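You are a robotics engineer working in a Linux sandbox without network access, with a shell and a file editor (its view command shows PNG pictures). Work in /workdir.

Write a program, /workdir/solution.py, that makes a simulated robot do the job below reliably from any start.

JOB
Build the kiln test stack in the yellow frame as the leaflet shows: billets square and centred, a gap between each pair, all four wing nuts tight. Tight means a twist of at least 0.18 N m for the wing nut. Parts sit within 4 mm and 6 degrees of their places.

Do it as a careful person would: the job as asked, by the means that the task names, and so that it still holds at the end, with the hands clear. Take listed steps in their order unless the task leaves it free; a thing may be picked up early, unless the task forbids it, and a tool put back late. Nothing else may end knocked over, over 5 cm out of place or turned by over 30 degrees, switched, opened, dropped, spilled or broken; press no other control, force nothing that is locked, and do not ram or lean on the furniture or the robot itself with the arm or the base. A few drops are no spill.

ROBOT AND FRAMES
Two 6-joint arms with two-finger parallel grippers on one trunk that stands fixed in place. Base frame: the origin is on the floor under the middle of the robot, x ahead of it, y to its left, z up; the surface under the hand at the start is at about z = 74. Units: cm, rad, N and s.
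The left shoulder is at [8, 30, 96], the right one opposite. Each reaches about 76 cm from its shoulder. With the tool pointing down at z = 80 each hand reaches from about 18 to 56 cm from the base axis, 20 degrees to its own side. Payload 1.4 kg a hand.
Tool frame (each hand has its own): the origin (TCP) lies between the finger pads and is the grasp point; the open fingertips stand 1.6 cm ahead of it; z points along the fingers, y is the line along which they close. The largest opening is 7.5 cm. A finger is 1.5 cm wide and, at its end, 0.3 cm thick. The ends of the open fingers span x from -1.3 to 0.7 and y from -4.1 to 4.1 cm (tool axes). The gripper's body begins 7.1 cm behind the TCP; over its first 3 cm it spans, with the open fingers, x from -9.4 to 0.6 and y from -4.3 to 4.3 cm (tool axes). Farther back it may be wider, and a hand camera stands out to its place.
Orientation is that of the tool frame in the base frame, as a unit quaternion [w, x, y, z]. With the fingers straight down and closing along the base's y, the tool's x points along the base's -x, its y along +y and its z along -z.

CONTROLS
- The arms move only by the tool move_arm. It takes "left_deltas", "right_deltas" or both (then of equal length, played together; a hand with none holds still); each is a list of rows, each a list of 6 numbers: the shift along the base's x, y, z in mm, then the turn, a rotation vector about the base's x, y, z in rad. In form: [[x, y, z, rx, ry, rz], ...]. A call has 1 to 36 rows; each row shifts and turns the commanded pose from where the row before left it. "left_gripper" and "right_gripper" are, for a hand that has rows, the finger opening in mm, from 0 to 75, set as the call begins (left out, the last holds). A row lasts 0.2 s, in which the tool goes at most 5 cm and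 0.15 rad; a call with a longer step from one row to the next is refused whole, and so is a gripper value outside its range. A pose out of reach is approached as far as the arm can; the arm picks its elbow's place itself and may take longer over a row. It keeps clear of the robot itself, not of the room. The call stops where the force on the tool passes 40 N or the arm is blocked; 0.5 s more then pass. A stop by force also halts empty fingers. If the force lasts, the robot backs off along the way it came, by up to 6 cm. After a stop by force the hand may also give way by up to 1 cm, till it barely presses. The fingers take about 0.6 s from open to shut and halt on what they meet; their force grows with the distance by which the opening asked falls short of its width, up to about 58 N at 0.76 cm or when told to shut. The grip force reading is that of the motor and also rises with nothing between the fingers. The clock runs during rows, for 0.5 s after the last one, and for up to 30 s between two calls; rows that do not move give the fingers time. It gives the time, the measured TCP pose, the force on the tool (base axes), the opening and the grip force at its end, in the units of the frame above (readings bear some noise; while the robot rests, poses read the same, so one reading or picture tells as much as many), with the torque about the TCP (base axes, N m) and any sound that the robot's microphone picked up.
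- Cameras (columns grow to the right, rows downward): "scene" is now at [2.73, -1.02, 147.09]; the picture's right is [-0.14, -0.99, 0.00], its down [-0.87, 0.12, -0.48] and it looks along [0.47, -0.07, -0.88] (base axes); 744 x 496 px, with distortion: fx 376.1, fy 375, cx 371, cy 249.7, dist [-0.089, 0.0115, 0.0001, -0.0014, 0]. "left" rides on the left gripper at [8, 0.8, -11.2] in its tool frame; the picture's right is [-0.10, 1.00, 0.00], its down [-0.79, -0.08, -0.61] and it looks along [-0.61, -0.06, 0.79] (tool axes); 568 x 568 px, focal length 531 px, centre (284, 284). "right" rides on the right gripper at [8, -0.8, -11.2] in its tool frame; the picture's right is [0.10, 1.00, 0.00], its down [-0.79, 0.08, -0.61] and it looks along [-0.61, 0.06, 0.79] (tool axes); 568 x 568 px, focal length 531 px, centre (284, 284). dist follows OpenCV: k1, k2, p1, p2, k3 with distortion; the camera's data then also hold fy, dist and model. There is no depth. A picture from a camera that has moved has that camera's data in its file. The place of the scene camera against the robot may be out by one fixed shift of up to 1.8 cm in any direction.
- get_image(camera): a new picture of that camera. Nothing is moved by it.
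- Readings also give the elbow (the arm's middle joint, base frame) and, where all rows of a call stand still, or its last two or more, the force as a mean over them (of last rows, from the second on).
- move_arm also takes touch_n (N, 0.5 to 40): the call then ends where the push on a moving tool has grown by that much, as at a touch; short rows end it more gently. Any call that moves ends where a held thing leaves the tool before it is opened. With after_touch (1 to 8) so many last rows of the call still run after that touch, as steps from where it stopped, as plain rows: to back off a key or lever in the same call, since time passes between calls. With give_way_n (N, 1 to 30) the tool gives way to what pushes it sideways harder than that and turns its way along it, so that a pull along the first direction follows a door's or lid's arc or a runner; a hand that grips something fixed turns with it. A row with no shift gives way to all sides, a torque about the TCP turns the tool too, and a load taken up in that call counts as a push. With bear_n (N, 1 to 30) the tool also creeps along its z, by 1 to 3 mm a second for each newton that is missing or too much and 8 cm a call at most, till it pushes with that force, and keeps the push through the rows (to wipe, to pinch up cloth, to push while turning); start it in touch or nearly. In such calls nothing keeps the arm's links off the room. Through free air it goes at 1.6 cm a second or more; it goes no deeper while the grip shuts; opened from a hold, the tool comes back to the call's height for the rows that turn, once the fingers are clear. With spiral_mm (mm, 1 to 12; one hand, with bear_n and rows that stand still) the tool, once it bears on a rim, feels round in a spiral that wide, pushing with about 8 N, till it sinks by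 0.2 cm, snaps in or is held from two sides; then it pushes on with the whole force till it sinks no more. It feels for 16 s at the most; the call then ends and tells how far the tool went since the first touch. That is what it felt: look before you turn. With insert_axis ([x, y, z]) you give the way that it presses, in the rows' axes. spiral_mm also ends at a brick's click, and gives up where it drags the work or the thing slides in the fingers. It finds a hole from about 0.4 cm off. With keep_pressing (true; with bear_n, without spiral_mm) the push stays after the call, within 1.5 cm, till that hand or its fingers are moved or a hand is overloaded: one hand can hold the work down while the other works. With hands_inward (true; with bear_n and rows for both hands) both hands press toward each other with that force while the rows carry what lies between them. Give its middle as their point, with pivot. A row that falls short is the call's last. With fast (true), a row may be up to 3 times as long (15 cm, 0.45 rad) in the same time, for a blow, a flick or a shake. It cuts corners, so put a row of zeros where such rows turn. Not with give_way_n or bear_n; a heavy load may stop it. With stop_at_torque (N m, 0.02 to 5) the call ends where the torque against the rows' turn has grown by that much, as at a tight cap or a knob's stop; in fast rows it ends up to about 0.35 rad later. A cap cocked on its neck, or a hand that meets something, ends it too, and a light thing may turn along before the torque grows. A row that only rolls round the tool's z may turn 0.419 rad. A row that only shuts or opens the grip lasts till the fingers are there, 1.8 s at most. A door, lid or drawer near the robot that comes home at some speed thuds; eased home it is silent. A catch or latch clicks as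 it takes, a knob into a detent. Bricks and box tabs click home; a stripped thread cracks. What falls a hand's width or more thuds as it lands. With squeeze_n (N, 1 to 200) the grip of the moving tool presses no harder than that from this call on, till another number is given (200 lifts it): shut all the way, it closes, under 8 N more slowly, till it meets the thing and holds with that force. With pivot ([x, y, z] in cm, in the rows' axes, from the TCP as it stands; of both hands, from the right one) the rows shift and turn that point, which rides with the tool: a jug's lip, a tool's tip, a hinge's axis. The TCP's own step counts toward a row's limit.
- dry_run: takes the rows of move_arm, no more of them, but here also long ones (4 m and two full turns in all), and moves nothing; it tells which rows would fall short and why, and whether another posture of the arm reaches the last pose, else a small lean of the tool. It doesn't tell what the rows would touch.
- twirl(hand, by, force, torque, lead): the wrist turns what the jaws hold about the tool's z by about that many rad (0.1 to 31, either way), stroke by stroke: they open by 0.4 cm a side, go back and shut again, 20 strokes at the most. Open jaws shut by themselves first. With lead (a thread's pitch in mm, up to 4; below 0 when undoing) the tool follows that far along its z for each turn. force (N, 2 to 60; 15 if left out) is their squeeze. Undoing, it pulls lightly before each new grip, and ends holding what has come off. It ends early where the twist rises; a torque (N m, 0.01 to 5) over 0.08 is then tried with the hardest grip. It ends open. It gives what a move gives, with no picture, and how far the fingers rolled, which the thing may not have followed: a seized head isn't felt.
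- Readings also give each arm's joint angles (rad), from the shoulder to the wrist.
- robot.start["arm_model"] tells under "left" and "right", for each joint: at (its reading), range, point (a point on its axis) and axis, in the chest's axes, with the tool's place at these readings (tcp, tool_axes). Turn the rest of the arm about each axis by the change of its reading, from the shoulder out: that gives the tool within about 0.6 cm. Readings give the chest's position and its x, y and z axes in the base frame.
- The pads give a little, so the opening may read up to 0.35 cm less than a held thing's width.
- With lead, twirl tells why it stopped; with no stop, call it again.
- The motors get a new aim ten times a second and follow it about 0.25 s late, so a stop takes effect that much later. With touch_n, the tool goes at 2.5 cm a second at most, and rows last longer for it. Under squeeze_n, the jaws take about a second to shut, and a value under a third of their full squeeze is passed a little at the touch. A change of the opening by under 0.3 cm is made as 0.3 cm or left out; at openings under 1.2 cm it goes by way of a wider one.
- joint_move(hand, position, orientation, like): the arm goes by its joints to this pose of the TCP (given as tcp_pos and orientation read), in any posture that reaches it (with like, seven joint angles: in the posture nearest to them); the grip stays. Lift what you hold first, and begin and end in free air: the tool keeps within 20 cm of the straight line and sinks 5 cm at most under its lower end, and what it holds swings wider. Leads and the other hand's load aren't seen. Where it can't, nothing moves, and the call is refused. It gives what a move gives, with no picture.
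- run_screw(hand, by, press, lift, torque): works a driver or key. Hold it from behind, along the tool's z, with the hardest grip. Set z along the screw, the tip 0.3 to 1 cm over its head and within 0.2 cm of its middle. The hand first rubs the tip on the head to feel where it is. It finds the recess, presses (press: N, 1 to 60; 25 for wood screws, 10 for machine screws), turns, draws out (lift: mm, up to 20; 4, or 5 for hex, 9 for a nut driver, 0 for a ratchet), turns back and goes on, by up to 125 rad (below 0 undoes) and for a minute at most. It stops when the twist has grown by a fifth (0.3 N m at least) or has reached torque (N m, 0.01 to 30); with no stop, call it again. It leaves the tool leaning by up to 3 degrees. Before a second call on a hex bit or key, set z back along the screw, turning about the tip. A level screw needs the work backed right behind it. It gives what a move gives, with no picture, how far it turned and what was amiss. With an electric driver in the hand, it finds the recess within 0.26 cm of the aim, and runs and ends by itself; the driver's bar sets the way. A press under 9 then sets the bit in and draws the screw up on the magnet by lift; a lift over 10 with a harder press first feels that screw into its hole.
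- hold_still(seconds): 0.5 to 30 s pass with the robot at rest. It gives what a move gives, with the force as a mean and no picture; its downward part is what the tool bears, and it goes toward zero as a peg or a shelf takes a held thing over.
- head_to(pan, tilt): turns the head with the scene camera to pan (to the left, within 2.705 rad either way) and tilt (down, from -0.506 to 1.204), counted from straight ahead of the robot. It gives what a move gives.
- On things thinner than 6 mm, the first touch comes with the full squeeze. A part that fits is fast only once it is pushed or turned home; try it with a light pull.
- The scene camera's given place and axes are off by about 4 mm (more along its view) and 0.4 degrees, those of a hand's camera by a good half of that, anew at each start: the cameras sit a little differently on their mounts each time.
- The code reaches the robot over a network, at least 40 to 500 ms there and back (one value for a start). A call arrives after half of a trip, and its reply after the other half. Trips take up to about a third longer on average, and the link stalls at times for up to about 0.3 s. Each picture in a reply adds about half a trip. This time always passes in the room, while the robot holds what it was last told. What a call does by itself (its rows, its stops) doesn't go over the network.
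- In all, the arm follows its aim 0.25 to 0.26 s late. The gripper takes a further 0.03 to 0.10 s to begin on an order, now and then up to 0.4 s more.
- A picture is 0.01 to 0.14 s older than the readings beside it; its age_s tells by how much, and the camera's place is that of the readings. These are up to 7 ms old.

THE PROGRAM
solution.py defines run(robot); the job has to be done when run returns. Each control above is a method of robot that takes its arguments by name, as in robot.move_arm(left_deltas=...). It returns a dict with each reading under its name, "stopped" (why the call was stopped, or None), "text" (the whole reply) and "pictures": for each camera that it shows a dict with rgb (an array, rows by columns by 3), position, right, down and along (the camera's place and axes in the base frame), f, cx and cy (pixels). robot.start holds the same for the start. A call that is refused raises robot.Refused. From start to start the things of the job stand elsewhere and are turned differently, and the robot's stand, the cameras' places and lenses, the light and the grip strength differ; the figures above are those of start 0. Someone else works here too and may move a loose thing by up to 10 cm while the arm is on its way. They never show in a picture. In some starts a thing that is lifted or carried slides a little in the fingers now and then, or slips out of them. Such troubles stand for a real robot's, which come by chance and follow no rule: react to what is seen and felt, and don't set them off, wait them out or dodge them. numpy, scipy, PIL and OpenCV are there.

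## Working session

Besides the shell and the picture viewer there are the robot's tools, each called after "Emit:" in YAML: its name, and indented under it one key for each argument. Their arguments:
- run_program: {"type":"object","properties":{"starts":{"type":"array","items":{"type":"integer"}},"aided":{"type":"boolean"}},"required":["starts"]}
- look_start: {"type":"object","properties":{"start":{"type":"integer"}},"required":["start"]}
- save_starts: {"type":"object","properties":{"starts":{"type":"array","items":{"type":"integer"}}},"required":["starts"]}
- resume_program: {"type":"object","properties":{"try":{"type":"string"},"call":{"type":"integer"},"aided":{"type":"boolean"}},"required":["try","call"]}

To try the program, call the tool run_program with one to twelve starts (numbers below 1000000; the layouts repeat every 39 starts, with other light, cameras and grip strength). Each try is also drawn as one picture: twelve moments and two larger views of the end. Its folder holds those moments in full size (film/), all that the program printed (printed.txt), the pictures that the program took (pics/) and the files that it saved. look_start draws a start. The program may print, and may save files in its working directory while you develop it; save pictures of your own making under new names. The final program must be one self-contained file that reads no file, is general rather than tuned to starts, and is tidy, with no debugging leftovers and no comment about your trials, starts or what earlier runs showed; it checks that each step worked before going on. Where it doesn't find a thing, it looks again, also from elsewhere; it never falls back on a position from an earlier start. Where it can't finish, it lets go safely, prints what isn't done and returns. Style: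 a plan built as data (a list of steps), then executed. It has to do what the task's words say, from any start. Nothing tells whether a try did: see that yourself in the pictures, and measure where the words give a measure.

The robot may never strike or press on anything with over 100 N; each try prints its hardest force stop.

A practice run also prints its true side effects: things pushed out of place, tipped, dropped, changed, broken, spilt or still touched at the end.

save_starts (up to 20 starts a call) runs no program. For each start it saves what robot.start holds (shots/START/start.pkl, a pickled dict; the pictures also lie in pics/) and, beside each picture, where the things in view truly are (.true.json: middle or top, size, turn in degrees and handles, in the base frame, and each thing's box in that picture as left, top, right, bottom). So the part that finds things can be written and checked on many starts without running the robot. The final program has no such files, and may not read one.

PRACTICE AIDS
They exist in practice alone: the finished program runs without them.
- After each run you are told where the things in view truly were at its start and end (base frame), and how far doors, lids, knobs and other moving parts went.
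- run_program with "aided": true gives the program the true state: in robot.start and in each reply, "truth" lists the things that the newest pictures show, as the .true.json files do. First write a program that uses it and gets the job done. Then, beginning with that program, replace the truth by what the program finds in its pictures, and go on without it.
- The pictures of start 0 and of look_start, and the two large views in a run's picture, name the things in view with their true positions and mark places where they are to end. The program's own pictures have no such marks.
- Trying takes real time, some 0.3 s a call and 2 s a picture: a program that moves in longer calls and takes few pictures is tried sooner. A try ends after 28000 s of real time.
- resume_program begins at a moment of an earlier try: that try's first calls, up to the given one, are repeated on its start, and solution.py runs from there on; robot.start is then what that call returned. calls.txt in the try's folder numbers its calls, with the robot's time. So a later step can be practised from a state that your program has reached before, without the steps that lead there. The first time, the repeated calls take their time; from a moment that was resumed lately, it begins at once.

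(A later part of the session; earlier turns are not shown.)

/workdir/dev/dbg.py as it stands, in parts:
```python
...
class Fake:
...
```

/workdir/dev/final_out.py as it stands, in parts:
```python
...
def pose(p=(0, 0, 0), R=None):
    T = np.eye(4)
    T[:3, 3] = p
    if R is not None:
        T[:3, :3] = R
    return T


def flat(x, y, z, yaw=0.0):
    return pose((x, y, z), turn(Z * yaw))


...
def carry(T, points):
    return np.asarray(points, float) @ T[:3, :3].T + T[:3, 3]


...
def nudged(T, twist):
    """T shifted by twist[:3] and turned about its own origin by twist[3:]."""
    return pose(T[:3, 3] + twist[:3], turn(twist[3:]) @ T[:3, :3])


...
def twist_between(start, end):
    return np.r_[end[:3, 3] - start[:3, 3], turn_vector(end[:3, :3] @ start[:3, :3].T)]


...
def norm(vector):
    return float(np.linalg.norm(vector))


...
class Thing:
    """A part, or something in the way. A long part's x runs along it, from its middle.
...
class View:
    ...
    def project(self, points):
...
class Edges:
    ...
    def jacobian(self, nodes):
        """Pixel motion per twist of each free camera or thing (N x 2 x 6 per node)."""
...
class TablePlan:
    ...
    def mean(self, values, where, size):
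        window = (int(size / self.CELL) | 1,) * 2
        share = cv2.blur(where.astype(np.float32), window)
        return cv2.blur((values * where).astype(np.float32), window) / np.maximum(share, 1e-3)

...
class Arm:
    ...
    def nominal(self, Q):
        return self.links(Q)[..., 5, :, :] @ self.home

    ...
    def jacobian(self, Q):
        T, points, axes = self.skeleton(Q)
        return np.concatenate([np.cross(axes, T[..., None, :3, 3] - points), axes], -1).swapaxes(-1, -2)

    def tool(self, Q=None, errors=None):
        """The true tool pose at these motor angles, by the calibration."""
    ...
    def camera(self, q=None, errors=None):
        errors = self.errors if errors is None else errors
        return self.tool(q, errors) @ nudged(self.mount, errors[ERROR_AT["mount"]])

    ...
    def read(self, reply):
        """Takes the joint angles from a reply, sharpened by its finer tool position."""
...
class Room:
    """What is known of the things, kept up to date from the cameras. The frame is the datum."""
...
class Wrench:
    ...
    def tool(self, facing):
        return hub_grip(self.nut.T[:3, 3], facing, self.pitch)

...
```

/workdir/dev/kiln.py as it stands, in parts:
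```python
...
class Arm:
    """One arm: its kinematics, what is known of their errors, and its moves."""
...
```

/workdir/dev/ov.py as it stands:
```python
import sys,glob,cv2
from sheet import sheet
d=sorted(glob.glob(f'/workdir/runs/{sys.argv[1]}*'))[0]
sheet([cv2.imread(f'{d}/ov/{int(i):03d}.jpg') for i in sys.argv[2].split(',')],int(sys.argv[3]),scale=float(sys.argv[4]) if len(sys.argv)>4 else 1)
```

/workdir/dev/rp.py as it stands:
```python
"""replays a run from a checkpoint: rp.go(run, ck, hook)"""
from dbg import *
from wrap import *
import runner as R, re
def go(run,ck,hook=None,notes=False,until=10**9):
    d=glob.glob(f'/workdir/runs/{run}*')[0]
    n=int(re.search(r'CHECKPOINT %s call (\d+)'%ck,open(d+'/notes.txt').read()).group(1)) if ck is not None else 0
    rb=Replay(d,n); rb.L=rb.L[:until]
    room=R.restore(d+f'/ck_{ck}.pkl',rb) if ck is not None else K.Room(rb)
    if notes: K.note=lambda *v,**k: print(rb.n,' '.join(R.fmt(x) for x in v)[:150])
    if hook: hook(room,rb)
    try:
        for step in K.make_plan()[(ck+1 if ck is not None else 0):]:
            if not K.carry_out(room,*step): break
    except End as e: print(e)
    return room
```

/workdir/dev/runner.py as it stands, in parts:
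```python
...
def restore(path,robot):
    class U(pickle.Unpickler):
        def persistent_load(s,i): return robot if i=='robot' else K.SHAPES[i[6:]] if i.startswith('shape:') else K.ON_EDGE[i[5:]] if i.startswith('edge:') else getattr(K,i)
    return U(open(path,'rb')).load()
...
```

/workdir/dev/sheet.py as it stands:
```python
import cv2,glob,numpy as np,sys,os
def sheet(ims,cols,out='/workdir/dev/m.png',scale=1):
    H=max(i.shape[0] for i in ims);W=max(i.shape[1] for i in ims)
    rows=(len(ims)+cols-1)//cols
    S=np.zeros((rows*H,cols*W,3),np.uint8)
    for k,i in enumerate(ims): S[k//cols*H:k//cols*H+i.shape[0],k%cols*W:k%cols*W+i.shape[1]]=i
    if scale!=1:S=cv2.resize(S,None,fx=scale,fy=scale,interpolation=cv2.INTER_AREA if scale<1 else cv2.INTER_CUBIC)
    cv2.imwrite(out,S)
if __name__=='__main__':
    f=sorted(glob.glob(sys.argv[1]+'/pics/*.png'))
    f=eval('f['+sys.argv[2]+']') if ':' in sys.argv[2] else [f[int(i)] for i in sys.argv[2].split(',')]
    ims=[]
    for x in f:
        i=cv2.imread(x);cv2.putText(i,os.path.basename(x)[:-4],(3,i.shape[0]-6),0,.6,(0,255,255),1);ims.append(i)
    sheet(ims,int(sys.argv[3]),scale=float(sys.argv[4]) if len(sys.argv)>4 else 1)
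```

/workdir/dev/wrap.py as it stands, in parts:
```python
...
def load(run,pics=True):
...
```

View /workdir/dev/m.png

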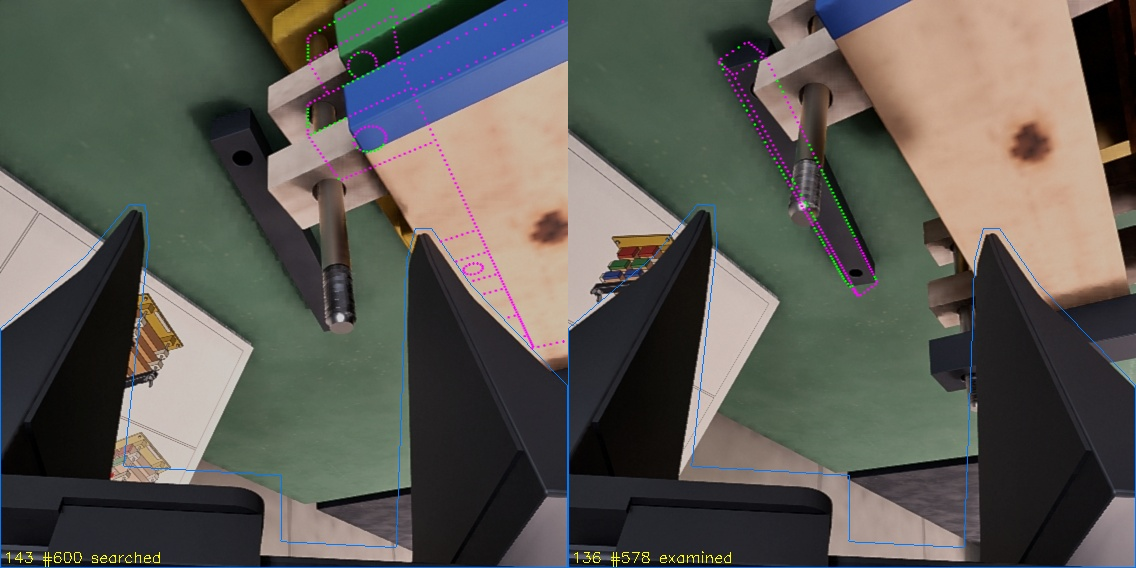

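```bash
cd /workdir/dev; cat > /tmp/q.py <<'EOF'
from wrap import load
st, calls = load('046_start249')
for n,name,args,reply,t in calls:
    if n in (575,577,578,597,598,599,600,601,602) :
        if name=='move_arm':
            s='left' if 'left_deltas' in args else 'right'
            print(n,s,len(args[s+'_deltas']),reply['stopped'],reply['time'],reply[s+'_tcp_pos'],reply[s+'_joint angles'],reply[s+'_force'],reply[s+'_ft_torque'], [l[:200] for l in reply['text'].split('\n') if 'reach' in l or 'sound' in l or 'row' in l])
        else:
            p=list(reply['pictures'].values())[0]; print(n,name,args,p['position'],p['along'],p.get('age_s'))
EOF
PYTHONPATH=.:$PYTHONPATH python /tmp/q.py; awk '$1>=574 && $1<=604' ../runs/046_start249/notes.txt | grep -E " fit " | cut -c1-150
```

```text
575 right 36 None 1413.4 [54.6, -16.68, 91.62] [0.257, 0.764, 0.0, 1.028, 0.967, 1.541, 0.005] [-3.9, -1.4, -0.5] [0.03, -0.05, -0.03] []
577 right 15 None 1420.9 [56.07, -20.51, 92.06] [0.162, 0.843, 0.0, 0.866, 1.141, 1.306, -0.824] [-3.3, -0.5, -1.0] [0.01, -0.01, -0.02] []
578 get_image {'camera': 'right'} [ 50.33 -30.64  99.46] [ 0.4219  0.756  -0.5003] 0.042
597 right 30 None 1505.6 [51.22, -14.19, 91.42] [0.319, 0.654, 0.0, 1.218, 0.897, 1.529, 0.021] [-0.5, -0.3, -0.2] [-0.02, 0.06, 0.01] []
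598 get_image {'camera': 'right'} [ 40.64 -18.81  98.95] [ 0.7874  0.3447 -0.511 ] 0.024
599 right 14 None 1512.3 [58.87, -23.4, 91.2] [0.099, 1.031, 0.0, 0.546, 1.276, 1.304, -0.836] [-4.5, 0.0, -0.9] [0.03, -0.05, 0.0] []
600 get_image {'camera': 'right'} [ 52.65 -33.24  98.56] [ 0.4569  0.7328 -0.5042] 0.049
601 right 35 None 1524.4 [7.55, -54.65, 97.49] [-1.508, 0.08, 0.0, 1.765, 1.307, 1.567, -0.007] [-0.2, -0.9, 1.3] [0.03, -0.02, 0.01] []
602 left 34 None 1532.1 [51.39, 5.43, 86.92] [0.496, 0.614, 0.0, 1.548, 0.344, 1.58, 0.04] [0.1, 0.0, 0.4] [0.03, 0.02, 0.0] []
576 fit right (frame bar) 0.85 120 1.14 [-0.01 0.00 0.04 | 0.0 -0.0 -0.0]
578 fit right (frame bar) 0.81 120 3.98 [-0.07 0.04 -0.02 | 0.0 0.0 0.0]
580 fit right (frame bar) 0.72 115 3.55 [-0.06 0.05 -0.02 | 0.0 0.0 0.0]
583 fit left (frame bar) 0.67 83 1.99 [-0.00 -0.04 0.03 | -0.1 -0.0 -0.0]
586 fit right (frame bar) 0.85 116 1.68 [-0.04 -0.00 -0.02 | -0.0 0.1 0.0]
598 fit right (frame bar) 0.85 178 1.29 [-0.02 0.01 0.04 | 0.0 -0.0 -0.0]
600 fit right (frame bar) 0.06 8 0.44 [0.02 -0.01 0.00 | -0.0 -0.0 -0.0]
603 fit left (frame bar) 0.67 82 0.51 [0.01 -0.01 0.02 | -0.0 -0.0 0.0]
```

```bash
cd /workdir/dev; cat > /tmp/q.py <<'EOF'
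from wrap import load
from dbg import *
import sys,glob,os
for run in sorted(glob.glob('/workdir/runs/046_start*')):
    run=os.path.basename(run)
    st, calls = load(run)
    arms={s:K.Arm(Fake(st),s) for s in ('left','right')}
    out=[];N=0
    for n,name,args,reply,t in calls:
        if name=='move_arm' and isinstance(reply,dict):
            s='left' if 'left_deltas' in args else 'right'
            arms[s].read(reply)
        elif name=='get_image' and args['camera']!='scene':
            a=arms[args['camera']]; p=reply['pictures'][a.side]
            axes=np.array([p['right'],p['down'],p['along']]).T
            T=pose(p['position'],Rotation.from_matrix(axes).as_matrix())
            d=twist_between(a.nominal(a.q)@a.mount,T); N+=1
            if norm(d[:3])>0.06 or norm(d[3:])>0.004: out.append((n,round(norm(d[:3]),2),round(np.degrees(norm(d[3:])),2)))
    print(run,N,out[:12])
EOF
PYTHONPATH=.:$PYTHONPATH python /tmp/q.py
```

```text
046_start235 164 [(5, 0.12, np.float64(0.2)), (7, 0.11, np.float64(0.13)), (9, 0.06, np.float64(0.11)), (11, 0.09, np.float64(0.11)), (13, 0.19, np.float64(0.2)), (15, 0.2, np.float64(0.21)), (25, 0.08, np.float64(0.1)), (29, 0.08, np.float64(0.08)), (31, 0.06, np.float64(0.05)), (47, 0.06, np.float64(0.1)), (58, 0.06, np.float64(0.1)), (120, 0.07, np.float64(0.09))]
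046_start236 161 [(13, 0.13, np.float64(0.17)), (15, 0.12, np.float64(0.17)), (25, 0.06, np.float64(0.26)), (27, 0.06, np.float64(0.23)), (32, 0.09, np.float64(0.11)), (39, 0.08, np.float64(0.14)), (41, 0.11, np.float64(0.13)), (43, 0.1, np.float64(0.2)), (49, 0.12, np.float64(0.17)), (60, 0.02, np.float64(0.25)), (70, 0.03, np.float64(0.24)), (77, 0.08, np.float64(0.21))]
046_start243 164 [(5, 0.14, np.float64(0.07)), (7, 0.1, np.float64(0.07)), (9, 0.23, np.float64(0.11)), (11, 0.23, np.float64(0.08)), (13, 0.2, np.float64(0.06)), (15, 0.23, np.float64(0.06)), (25, 0.09, np.float64(0.08)), (27, 0.07, np.float64(0.11)), (29, 0.07, np.float64(0.03)), (49, 0.08, np.float64(0.09)), (55, 0.08, np.float64(0.06)), (57, 0.1, np.float64(0.07))]
046_start244 199 [(6, 0.14, np.float64(0.25)), (8, 0.12, np.float64(0.16)), (21, 0.06, np.float64(0.24)), (25, 0.07, np.float64(0.15)), (29, 0.11, np.float64(0.29)), (67, 0.18, np.float64(0.65)), (76, 0.07, np.float64(0.17)), (85, 0.09, np.float64(0.18)), (94, 0.04, np.float64(0.24)), (113, 0.07, np.float64(0.15)), (124, 0.17, np.float64(0.21)), (129, 0.12, np.float64(0.29))]
046_start245 225 [(11, 0.06, np.float64(0.08)), (13, 0.12, np.float64(0.07)), (15, 0.2, np.float64(0.03)), (17, 0.19, np.float64(0.07)), (19, 0.21, np.float64(0.09)), (29, 0.1, np.float64(0.05)), (42, 0.06, np.float64(0.02)), (44, 0.07, np.float64(0.03)), (60, 0.16, np.float64(0.08)), (62, 0.17, np.float64(0.11)), (68, 0.16, np.float64(0.11)), (74, 0.14, np.float64(0.05))]
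046_start246 158 [(9, 0.1, np.float64(0.29)), (11, 0.14, np.float64(0.13)), (13, 0.15, np.float64(0.14)), (15, 0.18, np.float64(0.17)), (25, 0.09, np.float64(0.07)), (27, 0.07, np.float64(0.04)), (39, 0.07, np.float64(0.03)), (47, 0.12, np.float64(0.14)), (59, 0.13, np.float64(0.15)), (61, 0.12, np.float64(0.12)), (70, 0.15, np.float64(0.16)), (75, 0.17, np.float64(0.07))]
046_start247 166 [(5, 0.16, np.float64(0.02)), (7, 0.08, np.float64(0.1)), (9, 0.07, np.float64(0.04)), (11, 0.15, np.float64(0.05)), (13, 0.14, np.float64(0.06)), (15, 0.21, np.float64(0.03)), (23, 0.06, np.float64(0.11)), (27, 0.08, np.float64(0.11)), (29, 0.11, np.float64(0.12)), (38, 0.07, np.float64(0.05)), (57, 0.23, np.float64(0.03)), (59, 0.21, np.float64(0.05))]
046_start248 179 [(7, 0.08, np.float64(0.08)), (11, 0.14, np.float64(0.06)), (13, 0.15, np.float64(0.06)), (15, 0.2, np.float64(0.04)), (21, 0.06, np.float64(0.12)), (27, 0.06, np.float64(0.09)), (54, 0.08, np.float64(0.06)), (59, 0.1, np.float64(0.07)), (61, 0.13, np.float64(0.06)), (63, 0.12, np.float64(0.09)), (69, 0.16, np.float64(0.09)), (115, 0.15, np.float64(0.05))]
046_start249 236 [(5, 0.17, np.float64(0.04)), (9, 0.12, np.float64(0.07)), (11, 0.18, np.float64(0.08)), (13, 0.2, np.float64(0.11)), (15, 0.25, np.float64(0.1)), (21, 0.07, np.float64(0.1)), (23, 0.09, np.float64(0.14)), (25, 0.07, np.float64(0.12)), (27, 0.09, np.float64(0.12)), (31, 0.08, np.float64(0.08)), (38, 0.1, np.float64(0.07)), (40, 0.08, np.float64(0.12))]
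046_start250 169 [(5, 0.13, np.float64(0.1)), (7, 0.08, np.float64(0.1)), (9, 0.17, np.float64(0.14)), (11, 0.18, np.float64(0.2)), (13, 0.22, np.float64(0.15)), (15, 0.19, np.float64(0.14)), (23, 0.08, np.float64(0.15)), (25, 0.06, np.float64(0.09)), (27, 0.09, np.float64(0.05)), (29, 0.06, np.float64(0.06)), (33, 0.11, np.float64(0.15)), (40, 0.21, np.float64(0.16))]
046_start251 156 [(6, 0.23, np.float64(0.09)), (8, 0.21, np.float64(0.19)), (10, 0.22, np.float64(0.1)), (12, 0.09, np.float64(0.06)), (16, 0.06, np.float64(0.08)), (24, 0.06, np.float64(0.08)), (26, 0.06, np.float64(0.1)), (28, 0.07, np.float64(0.14)), (30, 0.1, np.float64(0.11)), (43, 0.11, np.float64(0.04)), (48, 0.08, np.float64(0.08)), (53, 0.08, np.float64(0.08))]
046_start252 191 [(6, 0.19, np.float64(0.18)), (8, 0.11, np.float64(0.14)), (12, 0.1, np.float64(0.07)), (14, 0.13, np.float64(0.17)), (16, 0.12, np.float64(0.09)), (23, 0.06, np.float64(0.12)), (27, 0.04, np.float64(0.24)), (40, 0.08, np.float64(0.18)), (55, 0.06, np.float64(0.18)), (57, 0.08, np.float64(0.22)), (75, 0.07, np.float64(0.08)), (77, 0.18, np.float64(0.16))]
```

```bash
cd /workdir/dev; sed -i 's/norm(d\[:3\])>0.06 or norm(d\[3:\])>0.004/norm(d[:3])>0.35 or norm(d[3:])>0.01/; s/round(np.degrees(norm(d\[3:\])),2)/round(float(np.degrees(norm(d[3:]))),2)/' /tmp/q.py; PYTHONPATH=.:$PYTHONPATH python /tmp/q.py; cat > /tmp/q2.py <<'EOF'
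import rp
from dbg import *
def hook(room,rb):
    L=K.Room.look
    def look(self,arm):
        v=arm.look.__func__
        if rb.n in (577,599): print(rb.n,'before',arm.q,arm.camera()[:3,3],arm.tool()[:3,3],arm.errors.round(3))
        r=L(self,arm)
        if rb.n in (578,600): print(rb.n,'after',r.T[:3,3],r.T[:3,2])
        return r
    K.Room.look=look
rp.go('046_start249',14,hook,until=602)
EOF
PYTHONPATH=.:$PYTHONPATH python /tmp/q2.py
```

```text
046_start235 164 []
046_start236 161 []
046_start243 164 []
046_start244 199 [(67, 0.18, 0.65)]
046_start245 225 []
046_start246 158 []
046_start247 166 []
046_start248 179 []
046_start249 236 []
046_start250 169 []
046_start251 156 []
046_start252 191 []
thread on a bar: no loose bar is in sight
577 before [ 0.16  0.84  0.87  1.14  1.31 -0.82] [ 50.81 -31.56  99.37] [ 56.4  -22.13  91.36] [ 0.01  0.01 -0.    0.08  0.05  0.05  0.01 -0.01  0.02  0.03 -0.    2.34 -1.38 -0.39  0.   -0.01  0.    0.04  0.16  0.34  0.   -0.    0.01]
578 after [ 50.75 -31.52  99.35] [ 0.41  0.71 -0.57]
thread on a bar: no loose bar is in sight
599 before [ 0.1   1.03  0.55  1.28  1.3  -0.84] [ 53.1  -33.99  98.51] [ 59.12 -24.86  90.47] [ 0.01  0.01 -0.01  0.08  0.05  0.05  0.01 -0.01  0.02  0.03  0.    2.33 -1.38 -0.42  0.   -0.01  0.    0.05  0.16  0.34  0.   -0.    0.01]
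600 after [ 53.1  -33.99  98.51] [ 0.44  0.69 -0.57]
end of log at get_image
```

```bash
cd /workdir/dev; cat > /tmp/q2.py <<'EOF'
import rp
from dbg import *
def hook(room,rb):
    L=K.Room.look
    def look(self,arm):
        r=L(self,arm)
        if rb.n==600:
            T0=r.T.copy()
            ths=[self.frame]+[p for p in self.parts if p.placed]
            bar=Thing('bar',flat(65.15,-11.5,74.9,np.radians(78.5)))
            # manual correspondences
            F=self.frame.T
            pts=np.array([carry(F,(8.2,-7,16.3)),carry(bar.T,(-8.2,0,0.9)),carry(F,(9.8,-8.1,11.2)),carry(F,(9.8,-5.9,11.2)),carry(F,(6.3,-10,13.0))])
            px=np.array([(341,326),(242,158),(268,188),(298,230),(357,150)],float)
            print(r.project(pts))
            from scipy.optimize import least_squares
            J=arm.jacobian(arm.q)
            for name,f in [('joint%d'%j,lambda d,j=j:arm.camera(arm.q+d[0]*np.eye(6)[j])) for j in range(6)]:
                def res(d):
                    r.T=f(d); return (r.project(pts)-px).ravel()
                s=least_squares(res,[0.0]); print(name,s.x.round(3),np.sqrt(np.mean(s.fun**2)).round(1))
            def res(d):
                r.T=nudged(T0,d); return (r.project(pts)-px).ravel()
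            s=least_squares(res,np.zeros(6)); print(s.x.round(3),np.sqrt(np.mean(s.fun**2)).round(1), 'tool axes',(arm.tool()[:3,:3].T@s.x[3:]).round(3))
            r.T=T0
        return r
    K.Room.look=look
rp.go('046_start249',14,hook,until=602)
EOF
PYTHONPATH=.:$PYTHONPATH python /tmp/q2.py; cat > /tmp/q.py <<'EOF'
from wrap import load
import numpy as np
np.set_printoptions(precision=2,suppress=True,linewidth=170)
st, calls = load('046_start249')
for n,name,args,reply,t in calls:
    if n in (599,601): print(np.array(args['right_deltas'])[:14]); print(reply['text'][-700:])
EOF
PYTHONPATH=.:$PYTHONPATH python /tmp/q.py
```

```text
thread on a bar: no loose bar is in sight
thread on a bar: no loose bar is in sight
[[382.52 269.78]
 [271.25 122.05]
 [307.41 135.36]
 [339.44 180.04]
 [395.48  70.03]]
joint0 [-0.01] 47.3
joint1 [0.04] 23.9
joint2 [0.06] 7.4
joint3 [0.07] 21.9
joint4 [0.03] 46.6
joint5 [0.07] 47.5
[-0.72 -1.36 -0.51 -0.01  0.02  0.08] 2.7 tool axes [-0.04  0.02 -0.07]
end of log at get_image
[[ -0.01  -2.75   0.86   0.     0.01  -0.  ]
 [  5.03  -2.69   3.1    0.01  -0.01   0.02]
 [ 12.22  -6.67   9.52   0.02  -0.03   0.05]
 [ 15.36  -9.59  12.73   0.02  -0.04   0.06]
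 [ 14.68 -10.55  13.14   0.02  -0.05   0.06]
 [ 10.77  -8.72  10.38   0.01  -0.04   0.05]
 [  4.17  -3.63   4.22   0.    -0.02   0.02]
 [  1.12  -2.93  -2.99  -0.01   0.     0.02]
 [  2.66  -7.56  -7.75  -0.03   0.01   0.05]
 [  3.09 -10.3  -10.69  -0.04   0.01   0.07]
 [  2.62 -11.12 -11.77  -0.04   0.02   0.08]
 [  1.69 -10.05 -10.92  -0.03   0.02   0.08]
 [  0.79  -7.22  -8.06  -0.02   0.01   0.06]
 [  0.2   -2.77  -3.14  -0.01   0.     0.02]]
left_force: [-1.0, 0.2, 0.2]
left_ft_torque: [0.04, -0.01, -0.04]
left_width: 7.49
left_finger_force: 0.1
left_joint angles: [-1.506, 0.079, 0.0, 1.759, 1.318, 1.56, -0.012]
left_elbow: [6.29, 34.1, 122.32]
right_tcp_pos: [58.87, -23.4, 91.2]
right_orientation: [0.18, -0.459, 0.867, 0.072]
right_force: [-4.5, 0.0, -0.9]
right_ft_torque: [0.03, -0.05, 0.0]
right_width: 7.49
right_finger_force: 0.0
right_joint angles: [0.099, 1.031, 0.0, 0.546, 1.276, 1.304, -0.836]
right_elbow: [30.49, -27.5, 109.49]
right joints allow a turn about the tool's z of: [0.175, -1.222]
chest position: [-0.0, 0.01, 96.0]
chest axes: [[1.0, 0.0, 0.0], [0.0, 1.0, 0.0], [0.0, 0.0, 1.0]]
head pan, tilt: [-0.665, 1.042]
[[ -2.13   0.81   2.76   0.     0.    -0.01]
 [ -2.4   -2.53   1.57   0.01   0.01  -0.02]
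 [ -5.5   -6.2    2.42   0.01   0.02  -0.04]
 [ -8.49  -8.91   3.66   0.02   0.03  -0.06]
 [-10.91 -10.4    4.59   0.02   0.04  -0.08]
 [-12.64 -10.78   5.18   0.02   0.04  -0.09]
 [-13.52 -10.23   5.41   0.02   0.04  -0.09]
 [-13.43  -8.99   5.26   0.02   0.04  -0.09]
 [-12.29  -7.31   4.72   0.02   0.04  -0.08]
 [-10.06  -5.4    3.81   0.02   0.03  -0.07]
 [ -6.78  -3.35   2.54   0.01   0.02  -0.04]
 [ -2.48  -1.17   0.92   0.     0.01  -0.02]
 [ -1.2   -5.45  -0.21  -0.01   0.    -0.01]
 [ -3.01  -9.6    1.01  -0.     0.    -0.03]]
]
left_force: [0.0, 0.4, 0.3]
left_ft_torque: [0.04, 0.03, -0.02]
left_width: 7.49
left_finger_force: 0.0
left_joint angles: [-1.506, 0.077, 0.0, 1.761, 1.318, 1.56, -0.012]
left_elbow: [6.31, 34.0, 122.3]
right_tcp_pos: [7.55, -54.65, 97.49]
right_orientation: [-0.003, 0.682, 0.731, 0.005]
right_force: [-0.2, -0.9, 1.3]
right_ft_torque: [0.03, -0.02, 0.01]
right_width: 7.49
right_finger_force: 0.0
right_joint angles: [-1.508, 0.08, 0.0, 1.765, 1.307, 1.567, -0.007]
right_elbow: [6.3, -34.11, 122.3]
right joints allow a turn about the tool's z of: [2.094, -2.094]
chest position: [-0.0, 0.01, 96.0]
chest axes: [[1.0, 0.0, 0.0], [0.0, 1.0, 0.0], [0.0, 0.0, 1.0]]
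head pan, tilt: [-0.665, 1.042]
```

```bash
cd /workdir; grep -E " fit (left|right) \((frame|frame bar|frame bar bar)\) 0\.[0-2]" runs/04[3-6]_start*/notes.txt | cut -c1-130 | head -30; grep -c -E " fit (left|right) \((frame|frame bar|frame bar bar)\)" runs/04[3-6]_start*/notes.txt | awk -F: '{s+=$2} END {print s}'
```

```text
runs/045_start235/notes.txt:791 fit right (frame bar) 0.24 25 0.45 [-0.02 0.01 0.02 | 0.0 0.0 0.0]
runs/046_start249/notes.txt:600 fit right (frame bar) 0.06 8 0.44 [0.02 -0.01 0.00 | -0.0 -0.0 -0.0]
runs/046_start249/notes.txt:623 fit right (frame bar) 0.15 45 0.00 [0.00 -0.00 0.00 | 0.0 -0.0 0.0]
runs/046_start249/notes.txt:625 fit right (frame bar) 0.09 27 1.41 [-0.02 0.04 0.01 | 0.0 -0.0 0.0]
3659
```

```bash
cd /workdir/dev; cat > /tmp/q.py <<'EOF'
from wrap import load
for run,ns in (('046_start249',(577,579,585,597,599,620,622,624,631,643,647,650,654)),('045_start235',(790,))):
  st, calls = load(run)
  for n,name,args,reply,t in calls:
    if n in ns and name=='move_arm':
            s='left' if 'left_deltas' in args else 'right'
            print(n,s,len(args[s+'_deltas']),reply['stopped'],reply[s+'_tcp_pos'],reply[s+'_joint angles'],reply[s+'_force'],reply[s+'_ft_torque'])
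EOF
PYTHONPATH=.:$PYTHONPATH python /tmp/q.py; awk '$1>=617 && $1<=656' ../runs/046_start249/notes.txt | grep -E " fit " | cut -c1-150; python ov.py 046_start249 148,149,150 3 0.9
```

```text
577 right 15 None [56.07, -20.51, 92.06] [0.162, 0.843, 0.0, 0.866, 1.141, 1.306, -0.824] [-3.3, -0.5, -1.0] [0.01, -0.01, -0.02]
579 right 4 None [56.13, -21.1, 91.85] [0.154, 0.848, 0.0, 0.86, 1.147, 1.311, -0.833] [-1.2, 0.0, -0.1] [0.03, 0.0, -0.01]
585 right 29 None [57.23, -36.3, 91.37] [-0.147, 0.871, 0.0, 0.843, 1.133, 1.302, -0.85] [-3.2, 0.2, -0.3] [0.01, -0.02, -0.02]
597 right 30 None [51.22, -14.19, 91.42] [0.319, 0.654, 0.0, 1.218, 0.897, 1.529, 0.021] [-0.5, -0.3, -0.2] [-0.02, 0.06, 0.01]
599 right 14 None [58.87, -23.4, 91.2] [0.099, 1.031, 0.0, 0.546, 1.276, 1.304, -0.836] [-4.5, 0.0, -0.9] [0.03, -0.05, 0.0]
620 right 12 None [54.24, -10.29, 90.74] [0.363, 0.845, 0.0, 0.927, 0.976, 1.499, 0.021] [0.3, 3.2, -0.6] [-0.03, -0.02, -0.09]
622 right 4 None [54.28, -10.46, 90.82] [0.36, 0.838, 0.0, 0.935, 0.97, 1.497, 0.017] [3.0, 6.4, -1.0] [-0.03, -0.03, -0.12]
624 right 6 None [54.27, -11.26, 90.64] [0.318, 0.813, 0.0, 0.993, 0.932, 1.417, 0.033] [1.8, 15.9, -3.8] [-0.06, -0.09, -0.16]
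631 right 31 None [52.73, -39.08, 87.45] [-0.3, 0.562, 0.0, 1.588, 0.56, 1.054, -0.925] [-1.3, 0.1, 0.4] [0.0, 0.02, -0.01]
643 right 34 None [53.73, -12.35, 91.5] [0.342, 0.798, 0.0, 0.972, 0.993, 1.534, 0.014] [-2.9, -1.0, -1.6] [-0.01, 0.01, 0.0]
647 right 10 None [54.07, -12.39, 91.09] [0.339, 0.836, 0.0, 0.92, 1.023, 1.531, 0.003] [1.9, 0.4, 0.7] [0.02, 0.03, 0.05]
650 right 4 None [54.35, -11.61, 91.86] [0.353, 0.831, 0.0, 0.902, 1.018, 1.541, 0.01] [3.5, -0.6, -0.4] [-0.01, 0.03, 0.02]
654 left 7 None [65.15, -1.77, 80.89] [0.485, 1.138, 0.0, 1.047, 0.051, 1.323, -0.97] [-2.9, 0.7, 0.8] [-0.01, 0.07, -0.04]
790 right 15 None [49.35, -15.9, 86.65] [0.208, 0.545, 0.0, 1.627, 0.592, 1.082, -0.857] [-0.2, -0.6, 0.7] [0.0, -0.02, 0.03]
619 fit right (frame bar) 0.73 276 2.17 [-0.05 0.00 0.01 | 0.0 0.1 -0.0]
621 fit right (frame bar) 0.57 254 18.94 [-0.03 0.17 0.06 | 0.1 0.0 0.0]
623 fit right (frame bar) 0.15 45 0.00 [0.00 -0.00 0.00 | 0.0 -0.0 0.0]
625 fit right (frame bar) 0.09 27 1.41 [-0.02 0.04 0.01 | 0.0 -0.0 0.0]
629 fit left (frame bar) 0.63 78 1.01 [0.01 -0.02 0.02 | -0.0 -0.0 -0.0]
632 fit right (frame bar) 0.94 120 1.04 [0.03 -0.02 -0.00 | -0.0 -0.0 -0.0]
644 fit right (frame bar) 0.70 166 2.53 [-0.03 -0.03 -0.04 | -0.0 0.0 0.0]
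646 fit right (frame bar) 0.32 43 3.57 [-0.06 0.01 -0.02 | -0.0 0.1 0.1]
648 fit right (frame bar) 0.74 158 13.32 [-0.04 -0.08 -0.10 | -0.1 0.1 -0.0]
648 fit right (bar) 0.84 35 0.02 [0.00 -0.00 0.00 | 0.0 -0.0 -0.0]
649 fit right (frame bar) 0.75 161 11.54 [-0.04 -0.07 -0.09 | -0.1 0.1 -0.0]
651 fit right (frame bar) 0.71 182 12.75 [-0.03 -0.09 -0.09 | -0.1 0.1 -0.0]
651 fit right (bar) 0.89 46 0.01 [0.00 -0.00 0.00 | 0.0 -0.0 -0.0]
655 fit left (frame bar) 0.81 204 0.93 [0.04 0.01 -0.01 | 0.0 -0.0 0.0]
655 fit left (bar) 0.98 352 0.50 [0.00 0.00 0.03 | -0.0 0.0 0.0]
```

View /workdir/dev/m.png

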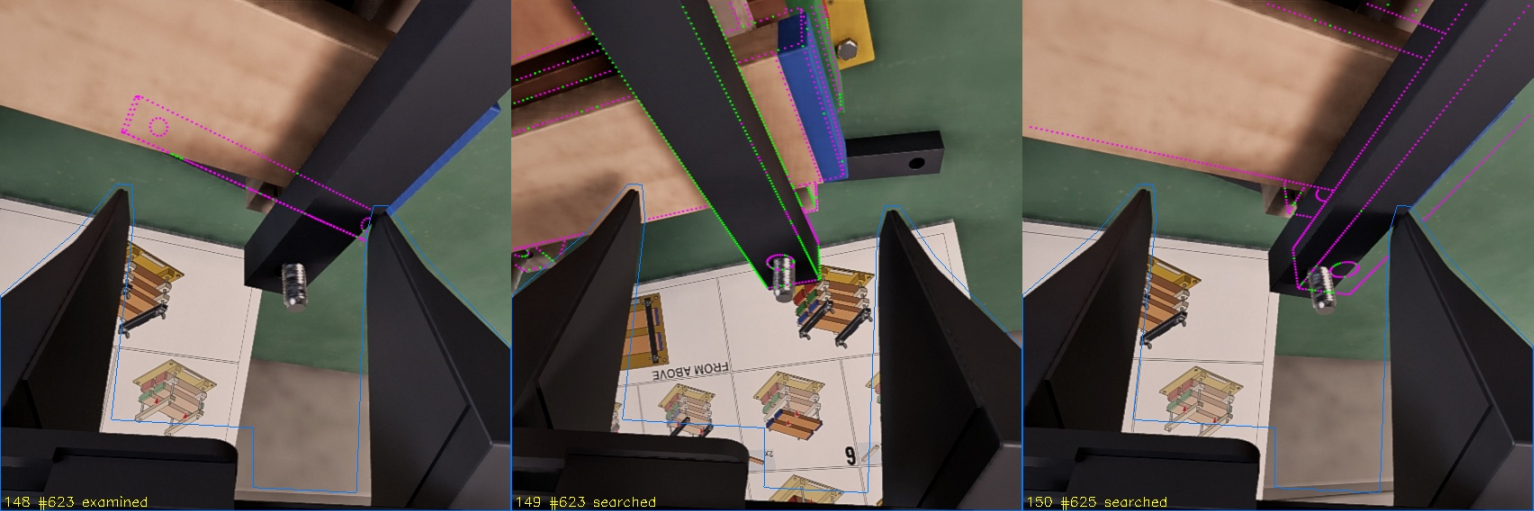

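```bash
cd /workdir/dev; cat sv3.py | head -40; cat > /tmp/q.py <<'EOF'
from dbg import *
import runner as R, glob, os, re
from wrap import *
for d in sorted(glob.glob('/workdir/runs/04[3-6]_start*')):
    try: room=R.restore(d+'/ck_0.pkl',None)
    except Exception as e: print(d,e); continue
    t=room.table; worst=np.array([99.,99,99])
    for p in room.parts:
        if p.kind!='nut':
            P=carry(p.T,[(-9,0,0),(0,0,0),(9,0,0)])
            m=np.array([np.median(P[:,0]-t.low[0]),np.median(t.high[0]-P[:,0]),np.median(np.minimum(P[:,1]-t.low[1],t.high[1]-P[:,1]))])
            worst=np.minimum(worst,m)
    print(os.path.basename(d)[4:],t.low,t.high,worst.round(1),end=' | ')
EOF
PYTHONPATH=.:$PYTHONPATH python /tmp/q.py | fold -w 260
```

```text
from dbg import *
from multiprocessing import Pool
import os
cv2.setNumThreads(1)
class F2(Fake):
    Refused=KeyError
    def get_image(s,camera): return s.start
K.Room.park=lambda *a: None
def one(st):
    start,T=shot(st); room=K.Room(F2(start)); log=[]
    K.note=lambda *v,**k: log.append(v)
    v=room.scene()
    if not room.frame: return st,'no frame',[]
    room.leaflet=find_leaflet(v,room.frame); room.table=TablePlan(v,room.things())
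    room.search(v,[flat_guesses],room.frame.T[:3,3]+10*X,70,0.6)
    tr=truth_things(T); out=[]; rec=[]
    for p in room.parts:
        t=min(tr,key=lambda t:norm(t.T[:2,3]-p.T[:2,3])); d=norm(t.T[:2,3]-p.T[:2,3])
        if t.kind!=p.kind or d>2.8: out.append(('WRONG',p.kind,t.kind,round(d,1),p.T[:2,3].round(0)))
    for l in log:
        if l[0]=='paint':
            t=min(tr,key=lambda t:norm(t.T[:2,3]-l[2])); rec.append((st,l[1],t.kind,norm(t.T[:2,3]-l[2]),*l[3:]))
    lf=[l for l in log if l[0]=='leaflet'][0]
    if lf[2]<0.75: out.append(('leaflet',lf[1],lf[2]))
    return st,out+[k for k in COUNTS if k!='nut' and room.missing(k)],rec
if __name__=='__main__':
    S=sorted(int(s) for s in os.listdir('/workdir/shots') if s.isdigit()); R=[]
    with Pool(2) as p:
        for st,out,rec in p.imap(one,S):
            R+=rec
            if out: print(st,out,end='; ')
    print()
    for r in R:
        own=r[5+PAINTS.index(r[1])]; rej=max(r[5:])>2*own+3
        if r[3]<3 and (rej!=(r[1]!=r[2]) or own<3 and r[1]==r[2]): print(r[:3],np.array(r[3:]),rej)
    print(len(R))
start208 [ 17.5 -74. ] [87.25 55.  ] [11.3 27.7 29.4] | start209 [ 23.5  -73.75] [94.   55.75] [12.9 23.8 27.5] | start210 [ 25.75 -79.5 ] [94.75 49.75] [13.2 18.  29.2] | start211 [ 18.5  -78.75] [88.5 50. ] [13.7 20.8 22.8] | start212 [ 17.75 -80.25] [81.25 
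48.75] [ 6.9 23.8 29.2] | start213 [ 17.75 -65.75] [88.25 63.75] [12.6 24.7 15.9] | start214 [ 19. -74.] [88.75 55.25] [12.8 29.   8. ] | start215 [ 26.5 -74.5] [94.75 54.5 ] [12.9 24.2 24.6] | start216 [ 22.75 -53.75] [93.25 75.25] [13.7 23.9 26.8] | start217
 [ 17.5  -74.25] [82. 55.] [ 6.1 27.6 18. ] | start218 [ 28.  -74.5] [94.75 55.25] [15.  25.4 29.2] | start242 [ 21. -86.] [91.75 43.25] [13.3 23.1 11.1] | start219 [ 23.   -69.25] [94.5  59.75] [15.5 28.1 27.4] | start220 [ 18.5 -84. ] [89.   45.25] [13.8 27.
9 27.2] | start221 [ 26.5  -68.75] [94.75 60.  ] [15.3 19.4 11.8] | start222 [ 19.25 -65.25] [90.  63.5] [14.1 27.3 14.5] | start223 [ 17.5 -69.5] [82.25 59.5 ] [ 7.9 28.6 12.9] | start224 [ 18.75 -75.5 ] [86.25 53.5 ] [10.1 27.  29.8] | start225 [ 18.   -70.2
5] [82.25 58.5 ] [ 6.5 23.5 22.9] | start226 [ 22.5  -79.25] [93.25 50.25] [13.7 26.3 23. ] | start227 [ 21.5 -78.5] [91.75 50.5 ] [14.5 27.8 28.9] | start228 [ 21.   -74.75] [91.75 54.25] [12.8 26.9 28.8] | start229 [ 17.5  -74.75] [86.5 54.5] [11.2 27.9 29. 
] | start230 [ 19.   -60.25] [89.25 69.  ] [13.3 21.8 29.3] | start231 [ 19. -75.] [89.25 54.75] [12.8 28.5 13.3] | start232 [ 26.   -68.75] [94.75 60.5 ] [13.8 24.5 27.4] | start233 [ 17.75 -58.25] [87.25 70.5 ] [12.1 23.1 25.7] | start234 [ 19.  -75.5] [89. 
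  53.75] [14.  22.6 28.3] | start235 [ 19.   -79.75] [89.25 49.  ] [14.1 27.1 28.9] | start236 [ 22.75 -53.5 ] [93.5 75.5] [14.1 21.  12.4] | start237 [ 27.25 -70.  ] [94.75 59.25] [13.1 21.7 27.2] | start238 [ 17.25 -68.5 ] [84.25 60.5 ] [10.3 21.7 29.8] | st
art239 [ 23.5  -53.75] [94.   75.25] [13.9 24.1 17.5] | start240 [ 23.   -69.75] [93.5 59.5] [13.9 29.3 28.5] | start241 [ 23.75 -80.5 ] [94.25 48.5 ] [12.6 22.1 28.4] | start264 [ 18.   -69.25] [82.25 59.75] [ 5.9 23.4 23.1] | start235 [ 19.   -79.75] [89.25 
49.  ] [14.1 27.2 28.9] | start236 [ 22.75 -53.5 ] [93.5 75.5] [14.1 21.  12.4] | start243 [ 18.5  -80.75] [86.5 48. ] [12.8 22.2 28.6] | start244 [ 17.75 -69.5 ] [81.75 59.5 ] [ 7.1 28.6 27.5] | start245 [ 22.  -65.5] [92.75 63.5 ] [13.2 29.4 30.1] | start246
 [ 26.75 -68.5 ] [94.75 60.5 ] [13.3 17.4 27.6] | start247 [ 17.5 -74. ] [86.5  54.75] [10.9 27.4 28.8] | start248 [ 22.25 -73.5 ] [92.5 55.5] [13.1 23.4 27.1] | start249 [ 27.75 -81.25] [94.75 48.  ] [13.1 16.3 29.1] | start250 [ 18. -80.] [86.5  49.25] [11.7
 21.3 23.2] | start251 [ 18.  -80.5] [82.25 48.75] [ 8.2 24.1 29.6] | start252 [ 18.75 -65.  ] [89.5  64.25] [12.6 24.8 15.7] | 
```

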